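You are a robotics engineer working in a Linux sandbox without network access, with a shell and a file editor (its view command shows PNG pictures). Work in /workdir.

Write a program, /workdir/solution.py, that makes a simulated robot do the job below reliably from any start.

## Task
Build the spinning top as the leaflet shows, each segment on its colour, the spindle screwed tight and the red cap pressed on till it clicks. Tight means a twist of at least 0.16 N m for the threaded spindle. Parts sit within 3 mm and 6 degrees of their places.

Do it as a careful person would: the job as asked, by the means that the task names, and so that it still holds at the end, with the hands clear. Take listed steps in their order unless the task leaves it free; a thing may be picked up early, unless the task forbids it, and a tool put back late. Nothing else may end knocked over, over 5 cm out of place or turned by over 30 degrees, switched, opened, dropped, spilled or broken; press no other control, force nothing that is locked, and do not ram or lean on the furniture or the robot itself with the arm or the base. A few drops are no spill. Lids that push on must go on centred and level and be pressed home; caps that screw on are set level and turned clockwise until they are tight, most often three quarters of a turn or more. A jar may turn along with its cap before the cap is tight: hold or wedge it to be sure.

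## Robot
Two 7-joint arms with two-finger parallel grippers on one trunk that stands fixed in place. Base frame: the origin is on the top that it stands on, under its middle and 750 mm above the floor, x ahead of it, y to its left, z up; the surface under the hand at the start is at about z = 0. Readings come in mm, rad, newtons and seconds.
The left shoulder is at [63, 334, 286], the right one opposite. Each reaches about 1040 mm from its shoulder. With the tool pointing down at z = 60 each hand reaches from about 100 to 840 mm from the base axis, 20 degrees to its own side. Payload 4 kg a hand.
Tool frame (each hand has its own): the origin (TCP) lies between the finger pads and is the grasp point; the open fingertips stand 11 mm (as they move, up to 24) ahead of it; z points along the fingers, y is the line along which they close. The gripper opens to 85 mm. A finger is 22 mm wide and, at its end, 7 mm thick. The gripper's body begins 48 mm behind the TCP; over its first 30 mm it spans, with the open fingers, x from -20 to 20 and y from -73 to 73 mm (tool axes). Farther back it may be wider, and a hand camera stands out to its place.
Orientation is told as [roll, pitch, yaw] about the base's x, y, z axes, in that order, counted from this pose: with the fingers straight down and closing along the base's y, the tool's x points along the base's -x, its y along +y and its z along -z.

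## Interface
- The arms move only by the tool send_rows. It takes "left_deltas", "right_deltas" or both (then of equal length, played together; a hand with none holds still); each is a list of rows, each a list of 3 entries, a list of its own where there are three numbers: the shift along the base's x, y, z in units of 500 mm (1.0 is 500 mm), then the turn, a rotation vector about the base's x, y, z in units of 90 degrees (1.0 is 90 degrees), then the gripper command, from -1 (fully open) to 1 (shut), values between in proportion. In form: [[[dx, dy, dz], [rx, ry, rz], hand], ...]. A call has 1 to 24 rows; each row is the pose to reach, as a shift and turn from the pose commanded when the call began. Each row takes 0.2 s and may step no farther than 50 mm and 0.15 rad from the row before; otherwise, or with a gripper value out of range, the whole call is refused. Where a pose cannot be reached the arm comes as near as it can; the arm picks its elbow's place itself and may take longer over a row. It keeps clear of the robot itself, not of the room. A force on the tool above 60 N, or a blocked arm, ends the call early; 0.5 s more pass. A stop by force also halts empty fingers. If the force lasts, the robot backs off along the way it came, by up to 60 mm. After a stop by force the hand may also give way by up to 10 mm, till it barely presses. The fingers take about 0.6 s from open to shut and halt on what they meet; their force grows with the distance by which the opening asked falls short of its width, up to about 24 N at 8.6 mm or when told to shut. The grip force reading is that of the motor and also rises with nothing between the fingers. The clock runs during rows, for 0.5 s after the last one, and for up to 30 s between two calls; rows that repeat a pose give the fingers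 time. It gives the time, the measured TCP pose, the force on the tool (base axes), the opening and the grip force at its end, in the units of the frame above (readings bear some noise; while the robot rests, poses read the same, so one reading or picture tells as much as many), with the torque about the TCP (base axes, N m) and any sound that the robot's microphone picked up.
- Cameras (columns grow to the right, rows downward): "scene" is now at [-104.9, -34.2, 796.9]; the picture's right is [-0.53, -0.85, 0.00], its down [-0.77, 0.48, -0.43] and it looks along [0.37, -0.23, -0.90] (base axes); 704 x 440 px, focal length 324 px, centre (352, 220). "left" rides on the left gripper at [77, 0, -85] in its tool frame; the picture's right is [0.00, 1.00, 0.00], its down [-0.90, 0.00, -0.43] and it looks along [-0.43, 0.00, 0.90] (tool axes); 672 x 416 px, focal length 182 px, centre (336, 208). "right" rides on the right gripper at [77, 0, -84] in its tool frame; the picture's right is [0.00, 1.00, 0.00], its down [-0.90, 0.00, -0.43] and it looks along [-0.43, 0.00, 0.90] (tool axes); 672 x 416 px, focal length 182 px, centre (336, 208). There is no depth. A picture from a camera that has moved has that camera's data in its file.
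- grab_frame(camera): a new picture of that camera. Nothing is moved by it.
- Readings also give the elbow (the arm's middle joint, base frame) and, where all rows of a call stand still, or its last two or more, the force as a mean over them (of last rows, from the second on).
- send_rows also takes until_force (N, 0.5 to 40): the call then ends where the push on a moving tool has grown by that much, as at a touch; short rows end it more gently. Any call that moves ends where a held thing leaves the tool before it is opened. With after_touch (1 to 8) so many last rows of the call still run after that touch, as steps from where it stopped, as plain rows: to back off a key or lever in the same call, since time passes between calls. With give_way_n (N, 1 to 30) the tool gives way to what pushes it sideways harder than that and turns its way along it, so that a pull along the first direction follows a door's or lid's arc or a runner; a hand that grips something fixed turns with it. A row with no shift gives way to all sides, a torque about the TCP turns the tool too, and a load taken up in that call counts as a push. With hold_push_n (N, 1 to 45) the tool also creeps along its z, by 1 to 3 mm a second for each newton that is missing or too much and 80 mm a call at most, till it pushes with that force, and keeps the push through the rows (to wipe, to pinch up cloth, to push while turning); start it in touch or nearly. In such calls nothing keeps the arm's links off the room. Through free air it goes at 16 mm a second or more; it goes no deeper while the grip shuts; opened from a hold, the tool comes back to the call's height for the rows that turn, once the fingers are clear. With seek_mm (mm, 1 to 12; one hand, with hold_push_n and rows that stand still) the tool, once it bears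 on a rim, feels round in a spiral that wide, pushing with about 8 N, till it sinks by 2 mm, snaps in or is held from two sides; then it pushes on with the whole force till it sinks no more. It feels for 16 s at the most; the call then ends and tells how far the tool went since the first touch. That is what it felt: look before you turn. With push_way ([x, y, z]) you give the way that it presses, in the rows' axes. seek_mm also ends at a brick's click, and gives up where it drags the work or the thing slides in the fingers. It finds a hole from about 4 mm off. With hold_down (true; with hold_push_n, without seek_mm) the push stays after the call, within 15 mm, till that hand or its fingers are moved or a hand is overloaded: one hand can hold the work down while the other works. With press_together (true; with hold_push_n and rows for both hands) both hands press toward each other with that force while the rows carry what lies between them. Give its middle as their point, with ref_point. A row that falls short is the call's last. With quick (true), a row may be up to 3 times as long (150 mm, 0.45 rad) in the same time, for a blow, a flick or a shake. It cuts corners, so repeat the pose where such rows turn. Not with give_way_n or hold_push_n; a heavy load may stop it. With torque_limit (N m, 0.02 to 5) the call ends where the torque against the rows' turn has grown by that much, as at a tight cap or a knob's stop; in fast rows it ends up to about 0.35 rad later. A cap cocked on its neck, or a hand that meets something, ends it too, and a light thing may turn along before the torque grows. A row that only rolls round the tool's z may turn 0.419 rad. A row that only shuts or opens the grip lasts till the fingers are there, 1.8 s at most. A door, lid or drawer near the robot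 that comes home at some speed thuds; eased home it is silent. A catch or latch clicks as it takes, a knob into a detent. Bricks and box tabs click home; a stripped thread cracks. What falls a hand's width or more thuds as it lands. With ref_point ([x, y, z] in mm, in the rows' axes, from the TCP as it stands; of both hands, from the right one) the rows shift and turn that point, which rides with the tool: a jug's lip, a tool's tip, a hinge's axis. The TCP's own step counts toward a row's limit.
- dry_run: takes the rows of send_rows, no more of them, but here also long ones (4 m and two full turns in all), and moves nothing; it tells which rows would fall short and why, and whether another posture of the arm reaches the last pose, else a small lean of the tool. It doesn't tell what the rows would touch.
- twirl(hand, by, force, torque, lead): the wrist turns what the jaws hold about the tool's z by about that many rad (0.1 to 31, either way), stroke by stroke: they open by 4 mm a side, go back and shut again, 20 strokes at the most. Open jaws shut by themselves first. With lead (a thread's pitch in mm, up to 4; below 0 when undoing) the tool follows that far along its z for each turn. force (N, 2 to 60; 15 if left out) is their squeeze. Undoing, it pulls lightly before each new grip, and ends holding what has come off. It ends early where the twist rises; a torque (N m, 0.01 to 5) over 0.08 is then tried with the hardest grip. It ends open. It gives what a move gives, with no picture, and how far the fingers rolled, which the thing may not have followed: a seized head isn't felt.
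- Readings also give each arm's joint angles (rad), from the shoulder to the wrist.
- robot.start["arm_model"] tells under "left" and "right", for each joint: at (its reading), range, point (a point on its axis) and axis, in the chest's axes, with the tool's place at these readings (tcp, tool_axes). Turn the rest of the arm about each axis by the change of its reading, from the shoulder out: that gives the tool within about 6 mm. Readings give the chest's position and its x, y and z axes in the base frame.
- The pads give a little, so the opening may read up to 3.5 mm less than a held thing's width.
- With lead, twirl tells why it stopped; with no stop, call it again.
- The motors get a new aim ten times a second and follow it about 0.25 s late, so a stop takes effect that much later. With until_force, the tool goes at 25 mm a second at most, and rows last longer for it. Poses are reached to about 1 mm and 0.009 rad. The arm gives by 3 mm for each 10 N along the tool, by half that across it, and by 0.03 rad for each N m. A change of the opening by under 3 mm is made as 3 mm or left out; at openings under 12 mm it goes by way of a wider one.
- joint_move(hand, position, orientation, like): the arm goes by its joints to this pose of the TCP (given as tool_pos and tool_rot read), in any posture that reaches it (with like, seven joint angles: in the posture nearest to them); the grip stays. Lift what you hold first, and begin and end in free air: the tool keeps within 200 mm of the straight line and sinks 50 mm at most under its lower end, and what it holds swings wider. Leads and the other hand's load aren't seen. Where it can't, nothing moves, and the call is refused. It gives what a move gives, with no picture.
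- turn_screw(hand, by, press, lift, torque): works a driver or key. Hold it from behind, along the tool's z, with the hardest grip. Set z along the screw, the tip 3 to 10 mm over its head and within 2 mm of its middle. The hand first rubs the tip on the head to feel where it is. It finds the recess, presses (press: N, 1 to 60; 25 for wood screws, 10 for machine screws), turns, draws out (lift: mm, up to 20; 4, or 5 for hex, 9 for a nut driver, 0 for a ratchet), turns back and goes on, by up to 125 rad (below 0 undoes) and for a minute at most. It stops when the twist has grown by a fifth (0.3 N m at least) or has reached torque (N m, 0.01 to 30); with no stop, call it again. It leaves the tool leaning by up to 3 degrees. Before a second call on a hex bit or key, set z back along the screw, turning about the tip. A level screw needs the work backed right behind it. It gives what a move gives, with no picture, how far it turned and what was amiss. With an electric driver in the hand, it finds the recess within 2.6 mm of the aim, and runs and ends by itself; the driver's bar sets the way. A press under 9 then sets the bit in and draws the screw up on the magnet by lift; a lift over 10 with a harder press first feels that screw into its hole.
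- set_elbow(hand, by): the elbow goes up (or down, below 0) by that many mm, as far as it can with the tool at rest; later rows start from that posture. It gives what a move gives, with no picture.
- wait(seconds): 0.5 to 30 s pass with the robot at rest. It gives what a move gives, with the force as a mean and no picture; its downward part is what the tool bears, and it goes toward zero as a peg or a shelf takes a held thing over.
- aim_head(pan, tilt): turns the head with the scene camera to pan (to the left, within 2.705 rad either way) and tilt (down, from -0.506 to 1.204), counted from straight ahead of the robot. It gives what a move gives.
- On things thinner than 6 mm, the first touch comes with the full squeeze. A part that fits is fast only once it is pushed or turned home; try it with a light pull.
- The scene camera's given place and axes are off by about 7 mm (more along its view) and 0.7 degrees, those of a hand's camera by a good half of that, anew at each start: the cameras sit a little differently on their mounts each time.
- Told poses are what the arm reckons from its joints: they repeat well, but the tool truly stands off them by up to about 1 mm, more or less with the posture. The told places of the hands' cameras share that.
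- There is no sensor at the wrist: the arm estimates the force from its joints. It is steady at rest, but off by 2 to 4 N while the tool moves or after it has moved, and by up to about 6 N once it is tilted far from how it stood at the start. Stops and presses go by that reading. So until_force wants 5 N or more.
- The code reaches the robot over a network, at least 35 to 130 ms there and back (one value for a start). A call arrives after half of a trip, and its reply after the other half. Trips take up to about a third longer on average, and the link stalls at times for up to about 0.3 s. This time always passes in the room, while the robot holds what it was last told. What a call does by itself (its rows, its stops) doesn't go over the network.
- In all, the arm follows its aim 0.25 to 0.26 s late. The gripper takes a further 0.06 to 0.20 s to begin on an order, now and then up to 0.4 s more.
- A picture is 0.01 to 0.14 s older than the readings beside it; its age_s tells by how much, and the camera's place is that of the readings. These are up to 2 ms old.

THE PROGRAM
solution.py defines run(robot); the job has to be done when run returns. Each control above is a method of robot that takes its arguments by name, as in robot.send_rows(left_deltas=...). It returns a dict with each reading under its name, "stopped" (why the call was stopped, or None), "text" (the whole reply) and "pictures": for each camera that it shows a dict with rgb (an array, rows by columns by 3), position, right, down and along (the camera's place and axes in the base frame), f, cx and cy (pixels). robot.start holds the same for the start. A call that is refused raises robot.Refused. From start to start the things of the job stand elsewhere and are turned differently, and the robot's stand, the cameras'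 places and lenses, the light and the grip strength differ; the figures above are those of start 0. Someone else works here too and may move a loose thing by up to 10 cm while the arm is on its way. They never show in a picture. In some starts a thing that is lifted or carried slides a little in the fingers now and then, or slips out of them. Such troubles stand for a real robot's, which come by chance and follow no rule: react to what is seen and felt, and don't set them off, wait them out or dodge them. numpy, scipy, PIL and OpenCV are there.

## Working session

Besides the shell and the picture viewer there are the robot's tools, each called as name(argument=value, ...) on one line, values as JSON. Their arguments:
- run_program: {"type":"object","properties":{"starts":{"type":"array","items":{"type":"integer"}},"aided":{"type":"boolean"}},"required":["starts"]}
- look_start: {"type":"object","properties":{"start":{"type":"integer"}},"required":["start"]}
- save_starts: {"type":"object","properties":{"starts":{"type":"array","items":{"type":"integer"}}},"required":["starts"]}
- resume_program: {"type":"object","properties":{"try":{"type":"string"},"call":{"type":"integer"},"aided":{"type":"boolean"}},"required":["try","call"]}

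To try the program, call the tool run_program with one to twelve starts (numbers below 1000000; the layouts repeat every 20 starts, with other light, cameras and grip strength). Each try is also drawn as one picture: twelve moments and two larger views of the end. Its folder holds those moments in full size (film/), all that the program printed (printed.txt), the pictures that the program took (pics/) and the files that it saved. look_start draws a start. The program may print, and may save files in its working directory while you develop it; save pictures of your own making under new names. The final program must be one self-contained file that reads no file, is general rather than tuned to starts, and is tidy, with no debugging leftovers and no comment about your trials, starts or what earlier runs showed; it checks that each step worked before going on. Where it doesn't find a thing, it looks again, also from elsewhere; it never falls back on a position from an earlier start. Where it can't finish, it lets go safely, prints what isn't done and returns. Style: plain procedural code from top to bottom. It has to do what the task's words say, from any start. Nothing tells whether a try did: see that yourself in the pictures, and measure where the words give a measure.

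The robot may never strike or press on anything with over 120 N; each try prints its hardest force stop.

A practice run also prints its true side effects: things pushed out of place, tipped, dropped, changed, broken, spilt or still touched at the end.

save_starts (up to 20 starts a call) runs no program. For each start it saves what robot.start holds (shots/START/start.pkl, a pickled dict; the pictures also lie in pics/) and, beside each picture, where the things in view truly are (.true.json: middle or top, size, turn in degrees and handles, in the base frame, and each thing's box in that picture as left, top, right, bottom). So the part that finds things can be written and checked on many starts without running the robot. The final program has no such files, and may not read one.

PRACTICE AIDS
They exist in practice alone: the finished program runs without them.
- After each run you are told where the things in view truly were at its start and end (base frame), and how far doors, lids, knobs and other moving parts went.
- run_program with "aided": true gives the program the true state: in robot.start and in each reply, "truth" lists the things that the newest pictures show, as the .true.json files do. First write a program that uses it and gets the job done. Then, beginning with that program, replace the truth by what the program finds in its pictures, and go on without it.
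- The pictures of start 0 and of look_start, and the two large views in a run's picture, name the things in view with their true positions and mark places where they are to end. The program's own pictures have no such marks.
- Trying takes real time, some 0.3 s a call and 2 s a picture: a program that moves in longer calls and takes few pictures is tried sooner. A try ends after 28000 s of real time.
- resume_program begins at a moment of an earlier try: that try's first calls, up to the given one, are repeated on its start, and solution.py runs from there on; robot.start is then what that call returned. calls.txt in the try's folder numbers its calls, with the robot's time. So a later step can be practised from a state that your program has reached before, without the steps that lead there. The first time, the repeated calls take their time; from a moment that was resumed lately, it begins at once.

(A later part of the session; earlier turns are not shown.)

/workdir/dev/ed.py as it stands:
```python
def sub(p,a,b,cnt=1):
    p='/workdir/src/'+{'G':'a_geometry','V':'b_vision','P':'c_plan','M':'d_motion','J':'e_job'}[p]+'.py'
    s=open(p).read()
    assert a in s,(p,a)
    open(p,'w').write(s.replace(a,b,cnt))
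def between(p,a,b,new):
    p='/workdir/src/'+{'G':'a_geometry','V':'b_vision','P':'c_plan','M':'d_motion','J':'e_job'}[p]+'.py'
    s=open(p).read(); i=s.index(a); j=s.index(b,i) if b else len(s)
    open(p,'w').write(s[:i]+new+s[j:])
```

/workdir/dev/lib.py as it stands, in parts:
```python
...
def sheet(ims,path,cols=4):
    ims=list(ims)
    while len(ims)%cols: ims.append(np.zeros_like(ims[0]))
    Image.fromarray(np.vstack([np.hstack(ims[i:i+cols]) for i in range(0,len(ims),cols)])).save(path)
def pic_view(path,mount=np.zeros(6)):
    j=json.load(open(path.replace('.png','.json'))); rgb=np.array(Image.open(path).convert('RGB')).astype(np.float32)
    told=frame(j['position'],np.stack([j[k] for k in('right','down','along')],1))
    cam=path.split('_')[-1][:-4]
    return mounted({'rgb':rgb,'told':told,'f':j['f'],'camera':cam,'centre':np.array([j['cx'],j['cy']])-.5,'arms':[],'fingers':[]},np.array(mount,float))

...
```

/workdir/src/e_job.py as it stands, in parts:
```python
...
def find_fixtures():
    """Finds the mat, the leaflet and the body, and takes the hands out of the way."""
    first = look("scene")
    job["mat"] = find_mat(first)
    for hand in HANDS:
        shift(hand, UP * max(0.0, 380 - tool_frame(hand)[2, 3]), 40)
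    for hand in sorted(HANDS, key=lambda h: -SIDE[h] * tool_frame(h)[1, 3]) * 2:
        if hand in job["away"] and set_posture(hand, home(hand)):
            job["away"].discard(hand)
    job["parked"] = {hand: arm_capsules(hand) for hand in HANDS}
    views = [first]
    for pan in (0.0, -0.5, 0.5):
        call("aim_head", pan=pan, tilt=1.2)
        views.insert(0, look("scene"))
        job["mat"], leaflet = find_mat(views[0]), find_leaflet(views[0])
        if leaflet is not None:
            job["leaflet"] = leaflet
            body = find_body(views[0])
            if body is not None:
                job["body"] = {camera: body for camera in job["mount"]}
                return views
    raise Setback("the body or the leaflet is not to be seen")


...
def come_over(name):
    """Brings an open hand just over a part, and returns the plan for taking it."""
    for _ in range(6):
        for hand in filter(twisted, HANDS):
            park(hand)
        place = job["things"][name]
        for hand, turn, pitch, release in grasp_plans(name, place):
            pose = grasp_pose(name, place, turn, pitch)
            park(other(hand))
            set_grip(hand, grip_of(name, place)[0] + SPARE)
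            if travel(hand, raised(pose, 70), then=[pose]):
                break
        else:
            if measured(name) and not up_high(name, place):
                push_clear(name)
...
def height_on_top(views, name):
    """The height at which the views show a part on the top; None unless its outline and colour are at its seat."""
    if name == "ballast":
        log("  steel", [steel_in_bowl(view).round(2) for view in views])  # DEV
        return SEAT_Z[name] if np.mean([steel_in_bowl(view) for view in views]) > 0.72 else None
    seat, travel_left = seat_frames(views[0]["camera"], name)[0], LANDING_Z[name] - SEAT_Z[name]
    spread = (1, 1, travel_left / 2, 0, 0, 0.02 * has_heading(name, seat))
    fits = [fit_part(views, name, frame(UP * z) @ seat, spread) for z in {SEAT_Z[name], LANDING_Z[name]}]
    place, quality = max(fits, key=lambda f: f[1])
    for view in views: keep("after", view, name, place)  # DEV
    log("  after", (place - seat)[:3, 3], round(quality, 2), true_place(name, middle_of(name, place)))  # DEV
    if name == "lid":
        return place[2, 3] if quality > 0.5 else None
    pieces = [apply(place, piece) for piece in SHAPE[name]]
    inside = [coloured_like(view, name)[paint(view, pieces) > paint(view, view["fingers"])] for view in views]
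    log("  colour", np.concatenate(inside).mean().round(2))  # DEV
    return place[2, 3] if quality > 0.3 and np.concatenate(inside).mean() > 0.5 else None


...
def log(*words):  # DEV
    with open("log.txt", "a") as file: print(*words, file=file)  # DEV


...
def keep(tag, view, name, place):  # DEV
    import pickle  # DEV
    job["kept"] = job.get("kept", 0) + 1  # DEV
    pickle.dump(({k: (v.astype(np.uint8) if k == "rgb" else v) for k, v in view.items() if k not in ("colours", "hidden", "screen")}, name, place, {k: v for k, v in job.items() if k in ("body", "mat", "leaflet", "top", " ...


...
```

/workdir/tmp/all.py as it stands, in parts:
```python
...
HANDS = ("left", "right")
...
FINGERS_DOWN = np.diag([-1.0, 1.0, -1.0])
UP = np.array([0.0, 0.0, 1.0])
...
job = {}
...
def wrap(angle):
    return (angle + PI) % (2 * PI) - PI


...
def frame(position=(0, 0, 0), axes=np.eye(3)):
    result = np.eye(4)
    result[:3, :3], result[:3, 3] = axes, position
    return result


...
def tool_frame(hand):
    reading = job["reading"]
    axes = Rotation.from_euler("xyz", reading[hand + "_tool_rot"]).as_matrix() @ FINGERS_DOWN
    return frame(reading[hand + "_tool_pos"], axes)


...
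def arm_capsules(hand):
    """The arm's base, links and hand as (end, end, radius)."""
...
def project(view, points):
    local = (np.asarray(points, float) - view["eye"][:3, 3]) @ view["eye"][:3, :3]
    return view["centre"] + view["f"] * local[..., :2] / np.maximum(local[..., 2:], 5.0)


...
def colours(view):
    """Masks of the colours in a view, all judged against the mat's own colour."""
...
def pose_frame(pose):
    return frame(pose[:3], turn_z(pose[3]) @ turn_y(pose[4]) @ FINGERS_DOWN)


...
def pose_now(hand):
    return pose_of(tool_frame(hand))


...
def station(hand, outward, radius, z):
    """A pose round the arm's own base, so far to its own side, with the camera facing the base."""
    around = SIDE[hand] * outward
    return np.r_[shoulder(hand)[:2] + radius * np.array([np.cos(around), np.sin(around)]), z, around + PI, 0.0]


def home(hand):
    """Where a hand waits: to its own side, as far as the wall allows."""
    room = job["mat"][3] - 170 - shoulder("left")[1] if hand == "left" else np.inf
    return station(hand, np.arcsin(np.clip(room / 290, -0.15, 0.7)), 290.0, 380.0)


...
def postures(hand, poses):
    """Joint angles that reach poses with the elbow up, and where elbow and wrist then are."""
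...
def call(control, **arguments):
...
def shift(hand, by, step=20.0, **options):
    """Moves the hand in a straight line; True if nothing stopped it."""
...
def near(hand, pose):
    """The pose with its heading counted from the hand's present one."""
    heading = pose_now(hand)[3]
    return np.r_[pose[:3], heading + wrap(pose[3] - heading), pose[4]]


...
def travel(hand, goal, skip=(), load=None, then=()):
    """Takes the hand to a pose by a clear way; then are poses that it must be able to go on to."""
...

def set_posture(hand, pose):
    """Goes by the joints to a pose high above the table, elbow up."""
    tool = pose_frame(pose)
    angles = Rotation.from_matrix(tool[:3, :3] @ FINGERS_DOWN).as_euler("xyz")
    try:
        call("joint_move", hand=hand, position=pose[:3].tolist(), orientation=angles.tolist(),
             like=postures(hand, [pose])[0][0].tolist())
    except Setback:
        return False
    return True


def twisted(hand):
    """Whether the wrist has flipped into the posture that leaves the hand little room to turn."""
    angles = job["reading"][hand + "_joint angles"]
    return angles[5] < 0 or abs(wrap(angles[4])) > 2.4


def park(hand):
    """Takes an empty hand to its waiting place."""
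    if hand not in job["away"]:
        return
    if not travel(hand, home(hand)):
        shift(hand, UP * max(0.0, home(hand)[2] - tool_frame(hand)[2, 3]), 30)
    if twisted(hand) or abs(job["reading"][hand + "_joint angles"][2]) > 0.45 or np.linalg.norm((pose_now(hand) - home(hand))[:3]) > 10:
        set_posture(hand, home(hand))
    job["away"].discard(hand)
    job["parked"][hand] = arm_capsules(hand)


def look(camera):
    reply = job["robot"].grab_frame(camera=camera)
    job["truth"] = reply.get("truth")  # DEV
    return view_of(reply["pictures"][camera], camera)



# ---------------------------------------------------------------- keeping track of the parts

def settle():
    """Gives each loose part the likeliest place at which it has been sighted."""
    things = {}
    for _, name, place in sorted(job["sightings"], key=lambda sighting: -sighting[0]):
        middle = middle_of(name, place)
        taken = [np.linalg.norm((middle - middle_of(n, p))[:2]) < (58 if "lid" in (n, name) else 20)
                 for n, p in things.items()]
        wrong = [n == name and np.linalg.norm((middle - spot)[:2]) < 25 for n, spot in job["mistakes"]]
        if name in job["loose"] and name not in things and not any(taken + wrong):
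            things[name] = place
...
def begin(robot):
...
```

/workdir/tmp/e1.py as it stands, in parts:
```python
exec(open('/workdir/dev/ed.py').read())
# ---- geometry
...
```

```bash
cd /workdir; grep -n "joint_move" runs/037_start7/calls.txt | cut -d: -f2 | tr '\n' ';'; sed -n 90,110p runs/037_start7/log.txt | cut -c1-200; grep -n -m2 "\-2\.9[0-9]*, -1\.5" runs/037_start7/log.txt runs/022_start24/log.txt runs/016_start6/log.txt| cut -c1-60
```

```text
4 9.1 s joint_move;5 16.8 s joint_move;26 54.5 s joint_move;47 93.8 s joint_move;75 148.3 s joint_move;104 189.0 s joint_move;125 227.8 s joint_move;177 311.3 s joint_move;213 366.5 s joint_move;281 457.3 s joint_move;308 502.9 s joint_move;332 541.6 s joint_move;542 726.5 s joint_move;563 765.0 s joint_move;758 1185.3 s joint_move;1174 1376.2 s joint_move;1196 1417.3 s joint_move;1282 1532.0 s joint_move;1535 1701.1 s joint_move;1600 1735.8 s joint_move;1897 1880.8 s joint_move;2036 1941.1 s joint_move;  gripped 25.2 24.9 [-0.5  0.2  0.7]
  held [ 0.24  0.71 47.4 ] 0.36 ('TRUE', [0.3, 0.3, -0.0], 0, 120.5)
  HOOK lid 1.0
SETBACK the lid slipped out of the fingers 489.7
  away [array([243.  ,  61.2 , 177.5 ,  -3.68,  -0.  ])] 489.7
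  rests [('dome lid', [243.0, 60.0, 86.0], -91.0, 0)]
  after [-0.02 -0.07 68.  ] 0.73 ('TRUE', [243.0, 60.0, 86.0], -91.0, 0)
  after [-0.01  0.15 68.  ] 0.83 ('TRUE', [243.0, 60.0, 86.0], -91.0, 0)
search ['spindle'] {'spindle': [316.0, -69.0], 'sleeve': [261.0, -250.0], 'cap': [151.0, -310.0]}
plan spindle right 0 0 0 [345.07, -82.7, 26.49, -0.43, 0.0]
  measure spindle 1 [([315.95, -70.77, 15.64], -22, 100, 1.07), ([315.96, -70.74, 15.64], -22, 100, 1.07)] 556.1 ('TRUE', [346.0, -83.0, 10.0], -22.0, 100)
  closer [ 0.29 -0.15] 0.87 ('TRUE', [346.0, -83.0, 10.0], -22.0, 100)
  gripped 10.1 24.2 [ 0.6 -2.6  2.7]
  held [32.17  0.17 10.63] 0.81 ('TRUE', [-0.1, -0.5, -0.1], 100, 174.4)
  aside [330.09 -69.66  26.52   3.93   0.  ]
  hold 10.1 0.88 0.94 [ 0.  -0.1 -0.6] [0. 0. 0.] 572.1 ('TRUE', [0.4, -0.6, 0.0], 100, 174.7) 
  down [ 0.21  0.06 -0.22] [-0.8 -1.5  3.6] True
plan spindle left 180 -30 70 [322.5, -77.68, 28.71, 0.79, -0.52]
  measure spindle 1 [([352.59, -43.5, 15.64], -133, 100, 1.13), ([352.6, -43.52, 15.64], -134, 100, 1.13)] 604.8 ('TRUE', [329.0, -68.0, 10.0], 176.0, 100)
  closer [0.75 0.63] 0.85 ('TRUE', [329.0, -68.0, 10.0], 176.0, 100)
  gripped 9.5 24.5 [-0.7  1.4  2.2]
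runs/037_start7/log.txt:115:  dry left hand would fall short
runs/037_start7/log.txt:116:  dry left hand would fall short
runs/022_start24/log.txt:107:  dry right hand would fall sho
runs/022_start24/log.txt:108:  dry right hand would fall sho
runs/016_start6/log.txt:169:  dry right hand would fall shor
runs/016_start6/log.txt:170:  dry right hand would fall shor
```

```bash
cd /workdir; sed -n 276,283p runs/037_start7/calls.txt; sed -n 110,118p runs/037_start7/log.txt | cut -c1-380; cp tmp/all.py solution.py; cat >> solution.py <<'EOF'


def run(robot):
    begin(robot)
    np.set_printoptions(precision=2, suppress=True, linewidth=200)
    job["mat"] = np.array([0, 800, -560, 720.])
    h = "left"
    print("now", pose_now(h), job["reading"][h + "_joint angles"])
    for pose in (home(h), home(h), station(h, 0.3, 400, 400), home(h)):
        t = job["reading"]["clock"]
        print(set_posture(h, pose), job["reading"][h + "_joint angles"], postures(h, [pose])[0][0], job["reading"]["clock"] - t, job["reading"]["text"][:150])
EOF
```

```text
276 440.8 s grab_frame
277 441.0 s dry_run
278 444.6 s send_rows
279 448.3 s send_rows
280 451.7 s send_rows
281 457.3 s joint_move
282 457.4 s grab_frame
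283 458.9 s send_rows
  gripped 9.5 24.5 [-0.7  1.4  2.2]
  held [-31.36   0.32  33.2 ] 0.78 ('TRUE', [1.5, -0.0, -1.0], 100, 128.7)
  aside [ 275.12 -144.85   40.88    3.4     1.22]
  hold 9.5 0.59 0.59 [ 0.4 -0.  -0.2] [0. 0. 0.] 626.8 ('TRUE', [1.2, -0.8, -1.6], 0, -167.9) 
  down [-0.12 -0.75 -1.08] [1.7 0.  3.4] False
  dry left hand would fall short: row 17, 18, 19, 20, 21, 22, 23, 24 (row 17: joint 1, 7 at its end (1 is at the shoulder); short by 38.0 mm and 0.175 rad; another posture of the arm reaches the last pose) [269.8  537.1  380.2   -2.37   0.  ] [ 294.98 -140.55   27.52    0.26    0.  ] [0.623, -0.23, 1.14, 1.696, -2.929, -1.543, 2.868]
  dry left hand would fall short: row 14, 15, 16, 17, 18, 19, 20, 21, 22, 23, 24 (row 14: joint 6, 7 at its end (1 is at the shoulder); short by 7.0 mm and 0.035 rad; another posture of the arm reaches the  [269.8  537.1  380.2   -2.37   0.  ] [ 294.98 -140.55   27.52    0.26    0.  ] [0.623, -0.23, 1.14, 1.696, -2.929, -1.543, 2.868]
  dry left hand would fall short: row 16, 17, 18, 19, 20, 21, 22, 23, 24 (row 16: joint 1, 7 at its end (1 is at the shoulder); short by 17.0 mm and 0.07 rad; another posture of the arm reaches the last pos [269.8  537.1  380.2   -2.37   0.  ] [ 294.98 -140.55   27.52    0.26    0.  ] [0.623, -0.23, 1.14, 1.696, -2.929, -1.543, 2.868]
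  dry left hand would fall short: row 17, 18, 19, 20, 21, 22, 23, 24 (row 17: joint 1, 7 at its end (1 is at the shoulder); short by 37.0 mm and 0.175 rad; another posture of the arm reaches the last pose) [269.8  537.1  380.2   -2.37   0.  ] [ 294.98 -140.55   27.52    0.26    0.  ] [0.623, -0.23, 1.14, 1.696, -2.929, -1.543, 2.868]
```

resume_program(try="037_start7", call=280, aided=true)

```text
start 7: the program ran to its end; ended at 469 s after 7 calls; force stops 0; side effects: none; picture: runs/038_start7/film.png
truly, at the start (base frame, mm): ballast weight middle [273.0, 209.0, 13.0], turned -172.0 degrees; colour segment middle [173.0, 201.0, 10.0], turned -148.0 degrees; colour segment middle [275.0, 311.0, 10.0], turned 57.0 degrees; colour segment middle [225.0, 419.0, 10.0], turned 60.0 degrees; dome lid middle [129.0, -113.0, 18.0], turned 115.0 degrees; grip sleeve middle [257.0, -250.0, 19.0], turned 111.0 degrees; threaded spindle middle [346.0, -83.0, 10.0], turned -22.0 degrees; end cap middle [148.0, -309.0, 11.0], turned 69.0 degrees; leaflet middle [516.0, 62.0, 133.0], turned -89.0 degrees; spinning top body middle [243.0, 60.0, 62.0], turned -90.0 degrees
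truly, at the end (base frame, mm): ballast weight middle [243.0, 60.0, 68.0], turned 47.0 degrees; colour segment middle [243.0, 30.0, 74.0], turned -91.0 degrees; colour segment middle [269.0, 75.0, 74.0], turned 30.0 degrees; colour segment middle [217.0, 75.0, 74.0], turned 150.0 degrees; dome lid middle [129.0, -113.0, 18.0], turned 115.0 degrees; grip sleeve middle [257.0, -250.0, 19.0], turned 111.0 degrees; threaded spindle middle [346.0, -83.0, 10.0], turned -22.0 degrees; end cap middle [148.0, -309.0, 11.0], turned 69.0 degrees; wafer cone middle [337.0, -682.0, 49.0], turned -90.0 degrees; wafer cone middle [337.0, -750.0, 49.0], turned -90.0 degrees; wafer rim middle [227.0, -665.0, 9.0], turned -98.0 degrees; wooden cone stand middle [337.0, -750.0, 33.0], turned -90.0 degrees; wafer cone middle [337.0, -818.0, 49.0], turned -90.0 degrees
now [269.9  536.6  379.8   -2.37  -0.  ] [-2.571, 0.07, -1.829, 1.644, 0.066, 1.518, -0.03]
True [-2.772, 0.049, -1.997, 1.646, 0.049, 1.517, -0.005] [-0.78 -0.06  0.    1.68  0.    1.52  0.  ] 6.900000000000034 clock: 458.6
left_tool_pos: [269.7, 536.7, 380.1]
left_tool_rot: [-0.003, -0.001, -2.365]
left_force: [0.1, 0.4, 0.8]
left_wrist_torque: [-0.17, 0.27,
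True [-0.852, -0.047, -0.066, 1.669, -0.002, 1.515, 0.005] [-0.78 -0.06  0.    1.68  0.    1.52  0.  ] 6.699999999999989 clock: 465.3
left_tool_pos: [270.2, 537.1, 380.5]
left_tool_rot: [-0.002, 0.004, -2.363]
left_force: [-0.9, 0.8, 0.8]
left_wrist_torque: [-0.29, 0.07,
True [-0.305, 0.215, 0.005, 1.316, 0.0, 1.609, 0.009] [-0.3   0.21  0.    1.33  0.    1.61  0.  ] 2.099999999999966 clock: 467.4
left_tool_pos: [445.4, 452.0, 400.0]
left_tool_rot: [-0.002, 0.002, -2.84]
left_force: [0.2, 1.1, -0.2]
left_wrist_torque: [-0.27, 0.07, 
True [-0.723, -0.049, 0.058, 1.674, 0.002, 1.515, 0.003] [-0.78 -0.06  0.    1.68  0.    1.52  0.  ] 2.0 clock: 469.4
left_tool_pos: [270.1, 537.0, 379.7]
left_tool_rot: [0.002, 0.004, -2.365]
left_force: [0.5, 1.4, -0.1]
left_wrist_torque: [-0.25, 0.24,
```

```bash
cd /workdir; cp tmp/all.py solution.py; cat >> solution.py <<'EOF'


def run(robot):
    begin(robot)
    np.set_printoptions(precision=2, suppress=True, linewidth=200)
    job["mat"] = np.array([0, 800, -560, 720.])
    h = "left"
    print("now", pose_now(h), job["reading"][h + "_joint angles"])
    for pose in (home(h), home(h), home(h), station(h, 0.3, 400, 400), home(h)):
        t = job["reading"]["clock"]
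        print(set_posture(h, pose), job["reading"][h + "_joint angles"], round(job["reading"]["clock"] - t))
EOF
```

```text
(no output)
```

resume_program(try="037_start7", call=563, aided=true)

```text
start 7: the program ran to its end; ended at 787 s after 8 calls; force stops 0; side effects: none; picture: runs/039_start7/film.png
truly, at the start (base frame, mm): ballast weight middle [273.0, 209.0, 13.0], turned -172.0 degrees; colour segment middle [173.0, 201.0, 10.0], turned -148.0 degrees; colour segment middle [275.0, 311.0, 10.0], turned 57.0 degrees; colour segment middle [225.0, 419.0, 10.0], turned 60.0 degrees; dome lid middle [129.0, -113.0, 18.0], turned 115.0 degrees; grip sleeve middle [257.0, -250.0, 19.0], turned 111.0 degrees; threaded spindle middle [346.0, -83.0, 10.0], turned -22.0 degrees; end cap middle [148.0, -309.0, 11.0], turned 69.0 degrees; leaflet middle [516.0, 62.0, 133.0], turned -89.0 degrees; spinning top body middle [243.0, 60.0, 62.0], turned -90.0 degrees
truly, at the end (base frame, mm): colour segment middle [243.0, 30.0, 74.0], turned -91.0 degrees; colour segment middle [269.0, 75.0, 74.0], turned 30.0 degrees; colour segment middle [217.0, 76.0, 74.0], turned 150.0 degrees; dome lid middle [243.0, 60.0, 86.0], turned -91.0 degrees; grip sleeve middle [257.0, -250.0, 19.0], turned 111.0 degrees; threaded spindle middle [307.0, -168.0, 10.0], turned 0.0 degrees; end cap middle [148.0, -309.0, 11.0], turned 69.0 degrees; wafer cone middle [337.0, -682.0, 49.0], turned -90.0 degrees; wafer cone middle [337.0, -750.0, 49.0], turned -90.0 degrees; wafer rim middle [227.0, -665.0, 9.0], turned -98.0 degrees; wooden cone stand middle [337.0, -750.0, 33.0], turned -90.0 degrees; wafer cone middle [337.0, -818.0, 49.0], turned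 -90.0 degrees
now [269.9  536.9  380.5   -2.37   0.  ] [0.625, -0.23, 1.14, 1.696, -2.929, -1.545, 2.868]
False [0.625, -0.23, 1.14, 1.696, -2.929, -1.545, 2.868] 0
False [0.625, -0.23, 1.14, 1.696, -2.929, -1.545, 2.868] 0
True [-0.689, -0.051, 0.086, 1.674, 0.007, 1.513, -0.002] 16
True [-0.305, 0.215, 0.002, 1.316, 0.002, 1.611, 0.012] 2
True [-0.555, -0.054, 0.215, 1.676, 0.01, 1.518, -0.003] 2
```

```bash
cd /workdir; python3 - <<'EOF'
exec(open('/workdir/dev/ed.py').read())
between('M','def twisted(hand):','def look(camera):','''def twisted(hand):
    """Whether the wrist has flipped into the posture that leaves the hand little room to turn."""
    angles = job["reading"][hand + "_joint angles"]
    return angles[5] < 0 or abs(wrap(angles[4])) > 2.4


def go_home(hand):
    """Goes by the joints to the waiting place, again if need be, until the arm stands there elbow up."""
    pose = home(hand)
    angles = Rotation.from_matrix(pose_frame(pose)[:3, :3] @ FINGERS_DOWN).as_euler("xyz")
    for _ in range(8):
        upright = not twisted(hand) and abs(job["reading"][hand + "_joint angles"][2]) < 0.45
        if upright and np.linalg.norm((pose_now(hand) - near(hand, pose)) * (1, 1, 1, 20, 20)) < 10:
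            return True
        try:
            call("joint_move", hand=hand, position=pose[:3].tolist(), orientation=angles.tolist(),
                 like=postures(hand, [pose])[0][0].tolist())
            log("  joints", hand, job["reading"][hand + "_joint angles"])  # DEV
        except Setback:
            log("  joints refused", hand)  # DEV
            continue
    return False


def park(hand):
    """Takes an empty hand to its waiting place."""
    if hand not in job["away"]:
        return
    if not travel(hand, home(hand)):
        shift(hand, UP * max(0.0, home(hand)[2] - tool_frame(hand)[2, 3]), 30)
    go_home(hand)
    job["away"].discard(hand)
    job["parked"][hand] = arm_capsules(hand)


''')
between('M','def set_posture(hand, pose):','def twisted(hand):','')
sub('J','''and set_posture(hand, home(hand)):''','''and go_home(hand):''')
sub('J','''        for hand in filter(twisted, HANDS):
            park(hand)
''','''        for hand in filter(twisted, HANDS):
            job["away"].add(hand)
            park(hand)
''')
sub('J','''    log("  after", (place''','''    log("  after", (place''')
sub('J','''    if name == "ballast":
        log("  steel"''','''    if name == "ballast":
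        for view in views: keep("after", view, name, job["body"]["scene"] @ frame(UP * 55))  # DEV
        log("  steel"''')
EOF
python3 - <<'EOF'
exec(open('/workdir/dev/lib.py').read())
import os
ims=[]
# on-edge ballast pictures, with their camera data
for f in ['runs/037_start2/pics/%s_right.png'%n for n in ('098','103','108')]:
    v=pic_view(f); m=colours(v)
    P=np.array([293,10,70.]); u,w=project(v,P).astype(int)
    sl=np.s_[w-60:w+60,u-60:u+60]
    shown=m['plain']&(abs(m['blueness']-0.02)<0.055)
    row=[np.clip(v['rgb'][sl]*1.3,0,255),np.dstack([np.clip(128+m['blueness'][sl]*900,0,255)]*3),np.dstack([m['plain'][sl]*255,shown[sl]*255,shown[sl]*255]),np.dstack([np.clip(128+m['light'][sl]*128,0,255)]*3)]
    ims+=[cv2.resize(r.astype(np.uint8),(330,330),interpolation=cv2.INTER_NEAREST) for r in row]
sheet(ims,'tmp/a.png',4)
EOF
```

```text
(no output)
```

View /workdir/tmp/a.png

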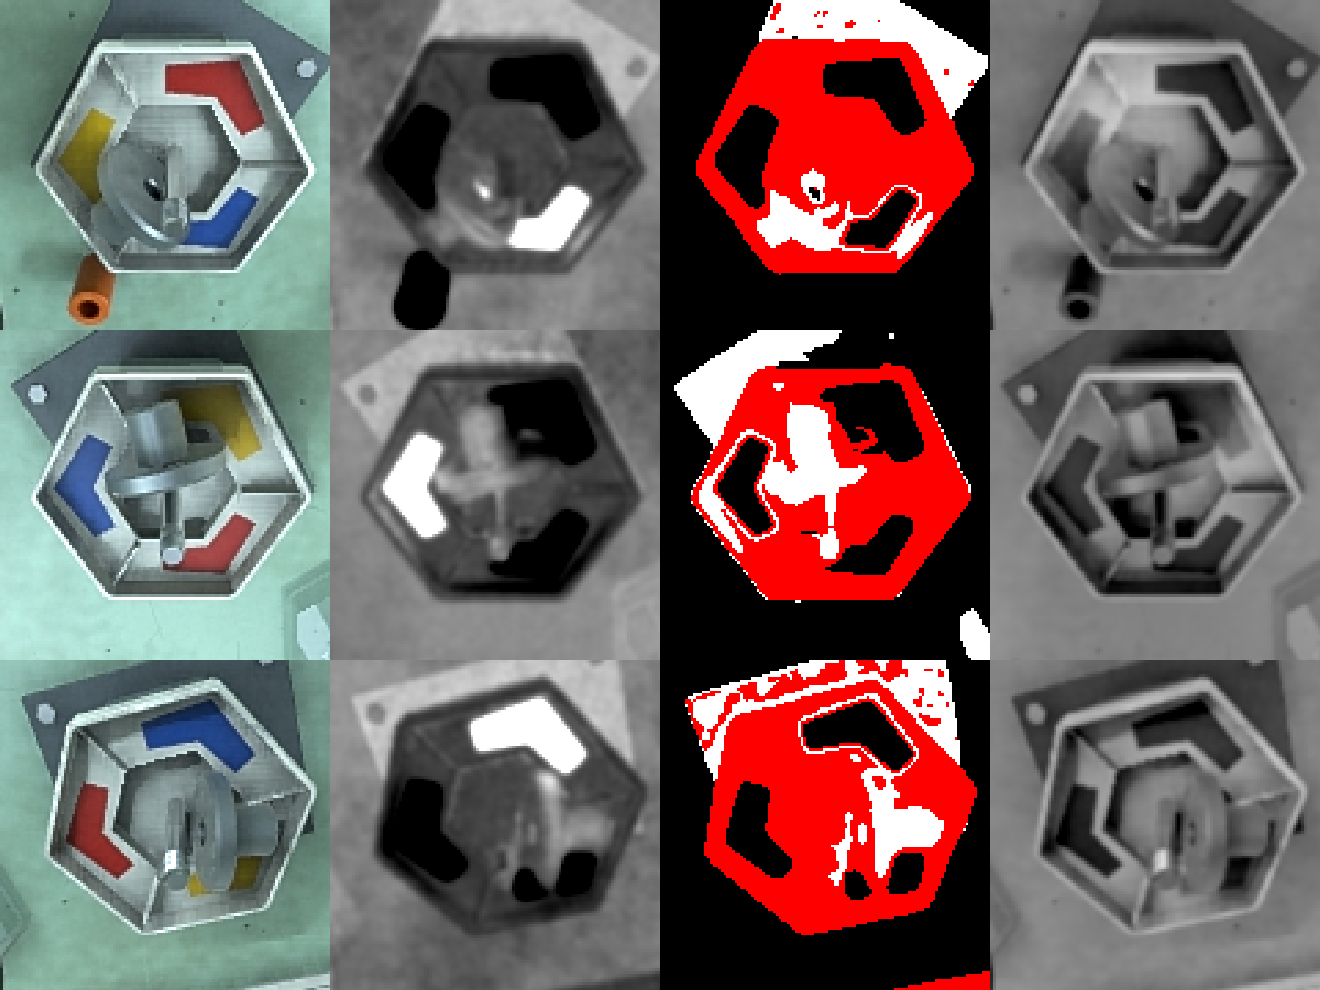

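```bash
cd /workdir && wc -l src/*.py && cat dev/build.sh && cat src/a_geometry.py
```

```text
   220 src/a_geometry.py
   543 src/b_vision.py
   419 src/c_plan.py
   171 src/d_motion.py
   699 src/e_job.py
  2052 total
#!/bin/bash
# dev/build.sh [final]
cd /workdir
for f in a_geometry b_vision c_plan d_motion e_job; do cat src/$f.py; [ $f != e_job ] && echo; done > tmp/all.py
if [ "$1" = final ]; then grep -v '# DEV$' tmp/all.py | cat -s | python3 -c "
import sys,re
s=sys.stdin.read()
s=re.sub(r'\n\n(def |class |# ---)',r'\n\n\n\1',s); s=re.sub(r'(# ---[^\n]*\n(?:#[^\n]*\n)*)\n\n',r'\1\n',s)
sys.stdout.write(s)" > solution.py; else cp tmp/all.py solution.py; fi
python3 -c "import ast;ast.parse(open('/workdir/solution.py').read())" && wc -l solution.py
"""Builds the spinning top: ballast, three segments, lid, spindle, sleeve, cap.

Lengths are in mm, angles in rad. A frame is a 4 x 4 matrix in the base frame.
A part's own frame has its origin in the middle of its underside (under the
knob for a segment) and z along its axis.
"""
import cv2
import numpy as np
from scipy.spatial.transform import Rotation

PI = np.pi
HANDS = ("left", "right")
SIDE = {"left": 1.0, "right": -1.0}
FINGERS_DOWN = np.diag([-1.0, 1.0, -1.0])
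UP = np.array([0.0, 0.0, 1.0])

SEGMENTS = ("red", "yellow", "blue")
ORDER = ("ballast",) + SEGMENTS + ("lid", "spindle", "sleeve", "cap")

# The body: its colour patches, counted anticlockwise from the red one, and its rim.
FLOOR_Z, RIM_Z, RIM_RADIUS, POST_Z = 64.3, 74.3, 51.85, 116.0
PATCH = np.array([[45.7, 0], [30.9, 21.65], [22.5, 16.9], [30.4, 0], [22.5, -16.9], [30.9, -21.65]])
SEGMENT_SEAT = 25.8
LEAFLET_WIDTH, LEAFLET_DEPTH, LEAFLET_HEIGHT = 420.0, 193.0, 265.0

# What the program knows: the robot, its last reading and all that it has seen.
job = {}


# ---------------------------------------------------------------- geometry

def wrap(angle):
    return (angle + PI) % (2 * PI) - PI


def turn_z(angle):
    c, s = np.cos(angle), np.sin(angle)
    return np.array([[c, -s, 0], [s, c, 0], [0, 0, 1.0]])


def turn_y(angle):
    c, s = np.cos(angle), np.sin(angle)
    return np.array([[c, 0, s], [0, 1.0, 0], [-s, 0, c]])


def turn_by(vector):
    return cv2.Rodrigues(np.asarray(vector, float))[0]


def frame(position=(0, 0, 0), axes=np.eye(3)):
    result = np.eye(4)
    result[:3, :3], result[:3, 3] = axes, position
    return result


def apply(transform, points):
    return np.asarray(points, float) @ transform[:3, :3].T + transform[:3, 3]


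def nudge(transform, change):
    """Shifts a frame by change[:3] and turns it about its origin by change[3:]."""
    return frame(transform[:3, 3] + change[:3], turn_by(change[3:6]) @ transform[:3, :3])


def bearing(vector):
    return np.arctan2(vector[1], vector[0])


def lean_of(transform):
    """Angle between a frame's z and the vertical."""
    return np.arccos(np.clip(transform[2, 2], -1, 1))


def ring(radius, z, corners=36):
    angle = np.arange(corners) * 2 * PI / corners
    return np.stack([radius * np.cos(angle), radius * np.sin(angle), np.full(corners, float(z))], 1)


def lathe(*profile, corners=36):
    return np.vstack([ring(radius, z, corners) for radius, z in profile])


def level(outline, z):
    return np.c_[outline, np.full(len(outline), float(z))]


def box(xs, ys, zs):
    return np.array([[x, y, z] for x in xs for y in ys for z in zs], float)


def distance_to_line(points, a, b):
    along = np.clip((points - a) @ (b - a) / max((b - a) @ (b - a), 1e-9), 0, 1)
    return np.linalg.norm(points - a - along[..., None] * (b - a), axis=-1)


# Each part as a list of convex pieces.
SEGMENT_OUTLINE = np.array([[23.85, 0], [0, 41.2], [-14.55, 16], [-14.55, -16], [0, -41.2]])
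SEGMENT_PLATE = np.vstack([level(SEGMENT_OUTLINE, 7.5), level(SEGMENT_OUTLINE, 2.1), level(0.85 * SEGMENT_OUTLINE, 0)])
SHAPE = {colour: [SEGMENT_PLATE, lathe((6, 7.5), (6, 20))] for colour in SEGMENTS}
SHAPE["ballast"] = [lathe((21, 0), (21.9, 1), (21.9, 5), (21, 6)), lathe((9, 6), (9, 25), (8.2, 26))]
SHAPE["lid"] = [lathe((57, 0), (57, 20), corners=6), lathe((14.2, 20), (14.2, 36), corners=6)]
SHAPE["spindle"] = [lathe((12, 0), (13.1, 1.1), (13.1, 15.5)), lathe((4.6, 15.5), (4.6, 64), (2.8, 66))]
SHAPE["sleeve"] = [lathe((10.3, 0), (11, 0.7), (11, 37.3), (10.3, 38))]
SHAPE["cap"] = [lathe((12, 0), (12.8, 1), (12.8, 13.7), (10.2, 17.5), (5.3, 20.8))]
COLOUR = dict({colour: colour for colour in SEGMENTS},
              ballast="grey", lid="white", spindle="green", sleeve="orange", cap="red")

# How each part can rest on the table, in degrees: its lean and, for a segment, which edge is down.
RESTS = {colour: [(0, 0), (90, -30), (90, 30), (90, 180), (139, -30), (139, 30), (124, 180), (180, 0)]
         for colour in SEGMENTS}
RESTS.update(ballast=[(0, 0), (123, 0)], lid=[(0, 0)], spindle=[(100, 0), (0, 0)], sleeve=[(0, 0), (90, 0)],
             cap=[(0, 0), (90, 0), (146, 0), (180, 0)])


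def resting(name, x, y, yaw, rest):
    """The frame of a part that rests on the table with its origin over x, y."""
    lean, spin = np.radians(rest)
    axes = turn_z(yaw) @ turn_y(lean) @ turn_z(spin)
    return frame((x, y, -(np.vstack(SHAPE[name]) @ axes[2]).min()), axes)


def height_of(name):
    return np.vstack(SHAPE[name])[:, 2].max()


def middle_of(name, place):
    return apply(place, (0, 0, height_of(name) / 2))


def every_rest(name, middle):
    """All the ways in which a round part may rest with its middle over a point."""
    rests = [resting(name, 0, 0, yaw, rest) for rest in RESTS[name]
             for yaw in np.arange(12 if rest[0] % 180 else 1) * PI / 6]
    return [frame((middle - middle_of(name, rest)) * (1, 1, 0)) @ rest for rest in rests]


def set_down(name, place):
    """How a part comes to rest that is let go of in this frame just over the table."""
    upward = place[2, :3] if name in SEGMENTS else turn_y(lean_of(place))[2]
    rest = max(RESTS[name], key=lambda rest: resting(name, 0, 0, 0, rest)[2, :3] @ upward)
    yaw = bearing(place[:3, 2]) if rest[0] % 180 else bearing(place[:3, 1]) - PI / 2
    return resting(name, place[0, 3], place[1, 3], yaw, rest)


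def askew(name, place):
    """Whether a part lies on or against something, and so otherwise than on the bare table."""
    rest = set_down(name, place)
    return place[2, 3] - rest[2, 3] > 3.5 or abs(lean_of(place) - lean_of(rest)) > 0.15


def up_high(name, place):
    """Whether a part lies as high as the top."""
    return place is not None and middle_of(name, place)[2] > 55


def lies(place):
    return lean_of(place) > 0.8


def shows_hole(name, place):
    """Whether a part lies with the hole in its underside turned up."""
    return name in ("ballast", "cap") and lean_of(place) > 2


def has_heading(name, place):
    """Whether a part looks different when it is turned about the vertical."""
    return name in SEGMENTS + ("lid",) or abs(place[2, 2]) < 0.98


def heading_of(place):
    """The way in which a part leans, or that of its x if it does not."""
    return bearing(place[:3, 2]) if abs(place[2, 2]) < 0.997 else bearing(place[:3, 1]) - PI / 2


def fingertip(opening):
    """How far the fingertips stand ahead of the tool's origin."""
    return np.sqrt(57.5 ** 2 - (opening / 2 - 5.6) ** 2) - 33.0


def tool_frame(hand):
    reading = job["reading"]
    axes = Rotation.from_euler("xyz", reading[hand + "_tool_rot"]).as_matrix() @ FINGERS_DOWN
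    return frame(reading[hand + "_tool_pos"], axes)


def arm_points(hand):
    """A point on each joint's axis, as the arm stands now."""
    model, reading = job["arm model"][hand], job["reading"]
    link, points = frame(reading["chest position"], np.array(reading["chest axes"]).T), []
    for point, axis, at, angle in zip(model["point"], model["axis"], model["at"],
                                      reading[hand + "_joint angles"]):
        points.append(apply(link, point))
        turn = turn_by(np.array(axis) * (angle - at))
        link = link @ frame(point - turn @ point, turn)
    return np.array(points)


def arm_capsules(hand):
    """The arm's base, links and hand as (end, end, radius)."""
    joints, tool = arm_points(hand), tool_frame(hand)
    return [(joints[0] * (1, 1, 0), joints[0], 50), (joints[0], joints[1], 62), (joints[1], joints[3], 68),
            (joints[3], joints[5], 60), (joints[5], apply(tool, (0, 0, -80)), 58),
            (apply(tool, (0, -50, -50)), apply(tool, (0, 50, -50)), 45),
            (apply(tool, (70, 0, -95)), apply(tool, (50, 0, -175)), 45)]


MAST = [(np.array([0.0, 0, 0]), np.array([0.0, 0, 35]), 52), (np.array([38.0, 0, 75]), np.array([-40.0, 0, 90]), 38),
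        (np.array([-15.0, 0, 90]), np.array([-100.0, 0, 600]), 32)]


def leaflet_corners(place):
    """Foot, foot, top, top of the leaflet's face; place is x, y and yaw of its middle."""
    x, y = LEAFLET_DEPTH / 2, LEAFLET_WIDTH / 2
    corners = [[-x, -y, 0], [-x, y, 0], [x, y, LEAFLET_HEIGHT], [x, -y, LEAFLET_HEIGHT]]
    return apply(frame((place[0], place[1], 0), turn_z(place[2])), corners)


def patch_points(index):
    return level(PATCH, FLOOR_Z) @ turn_z(index * 2 * PI / 3).T
```

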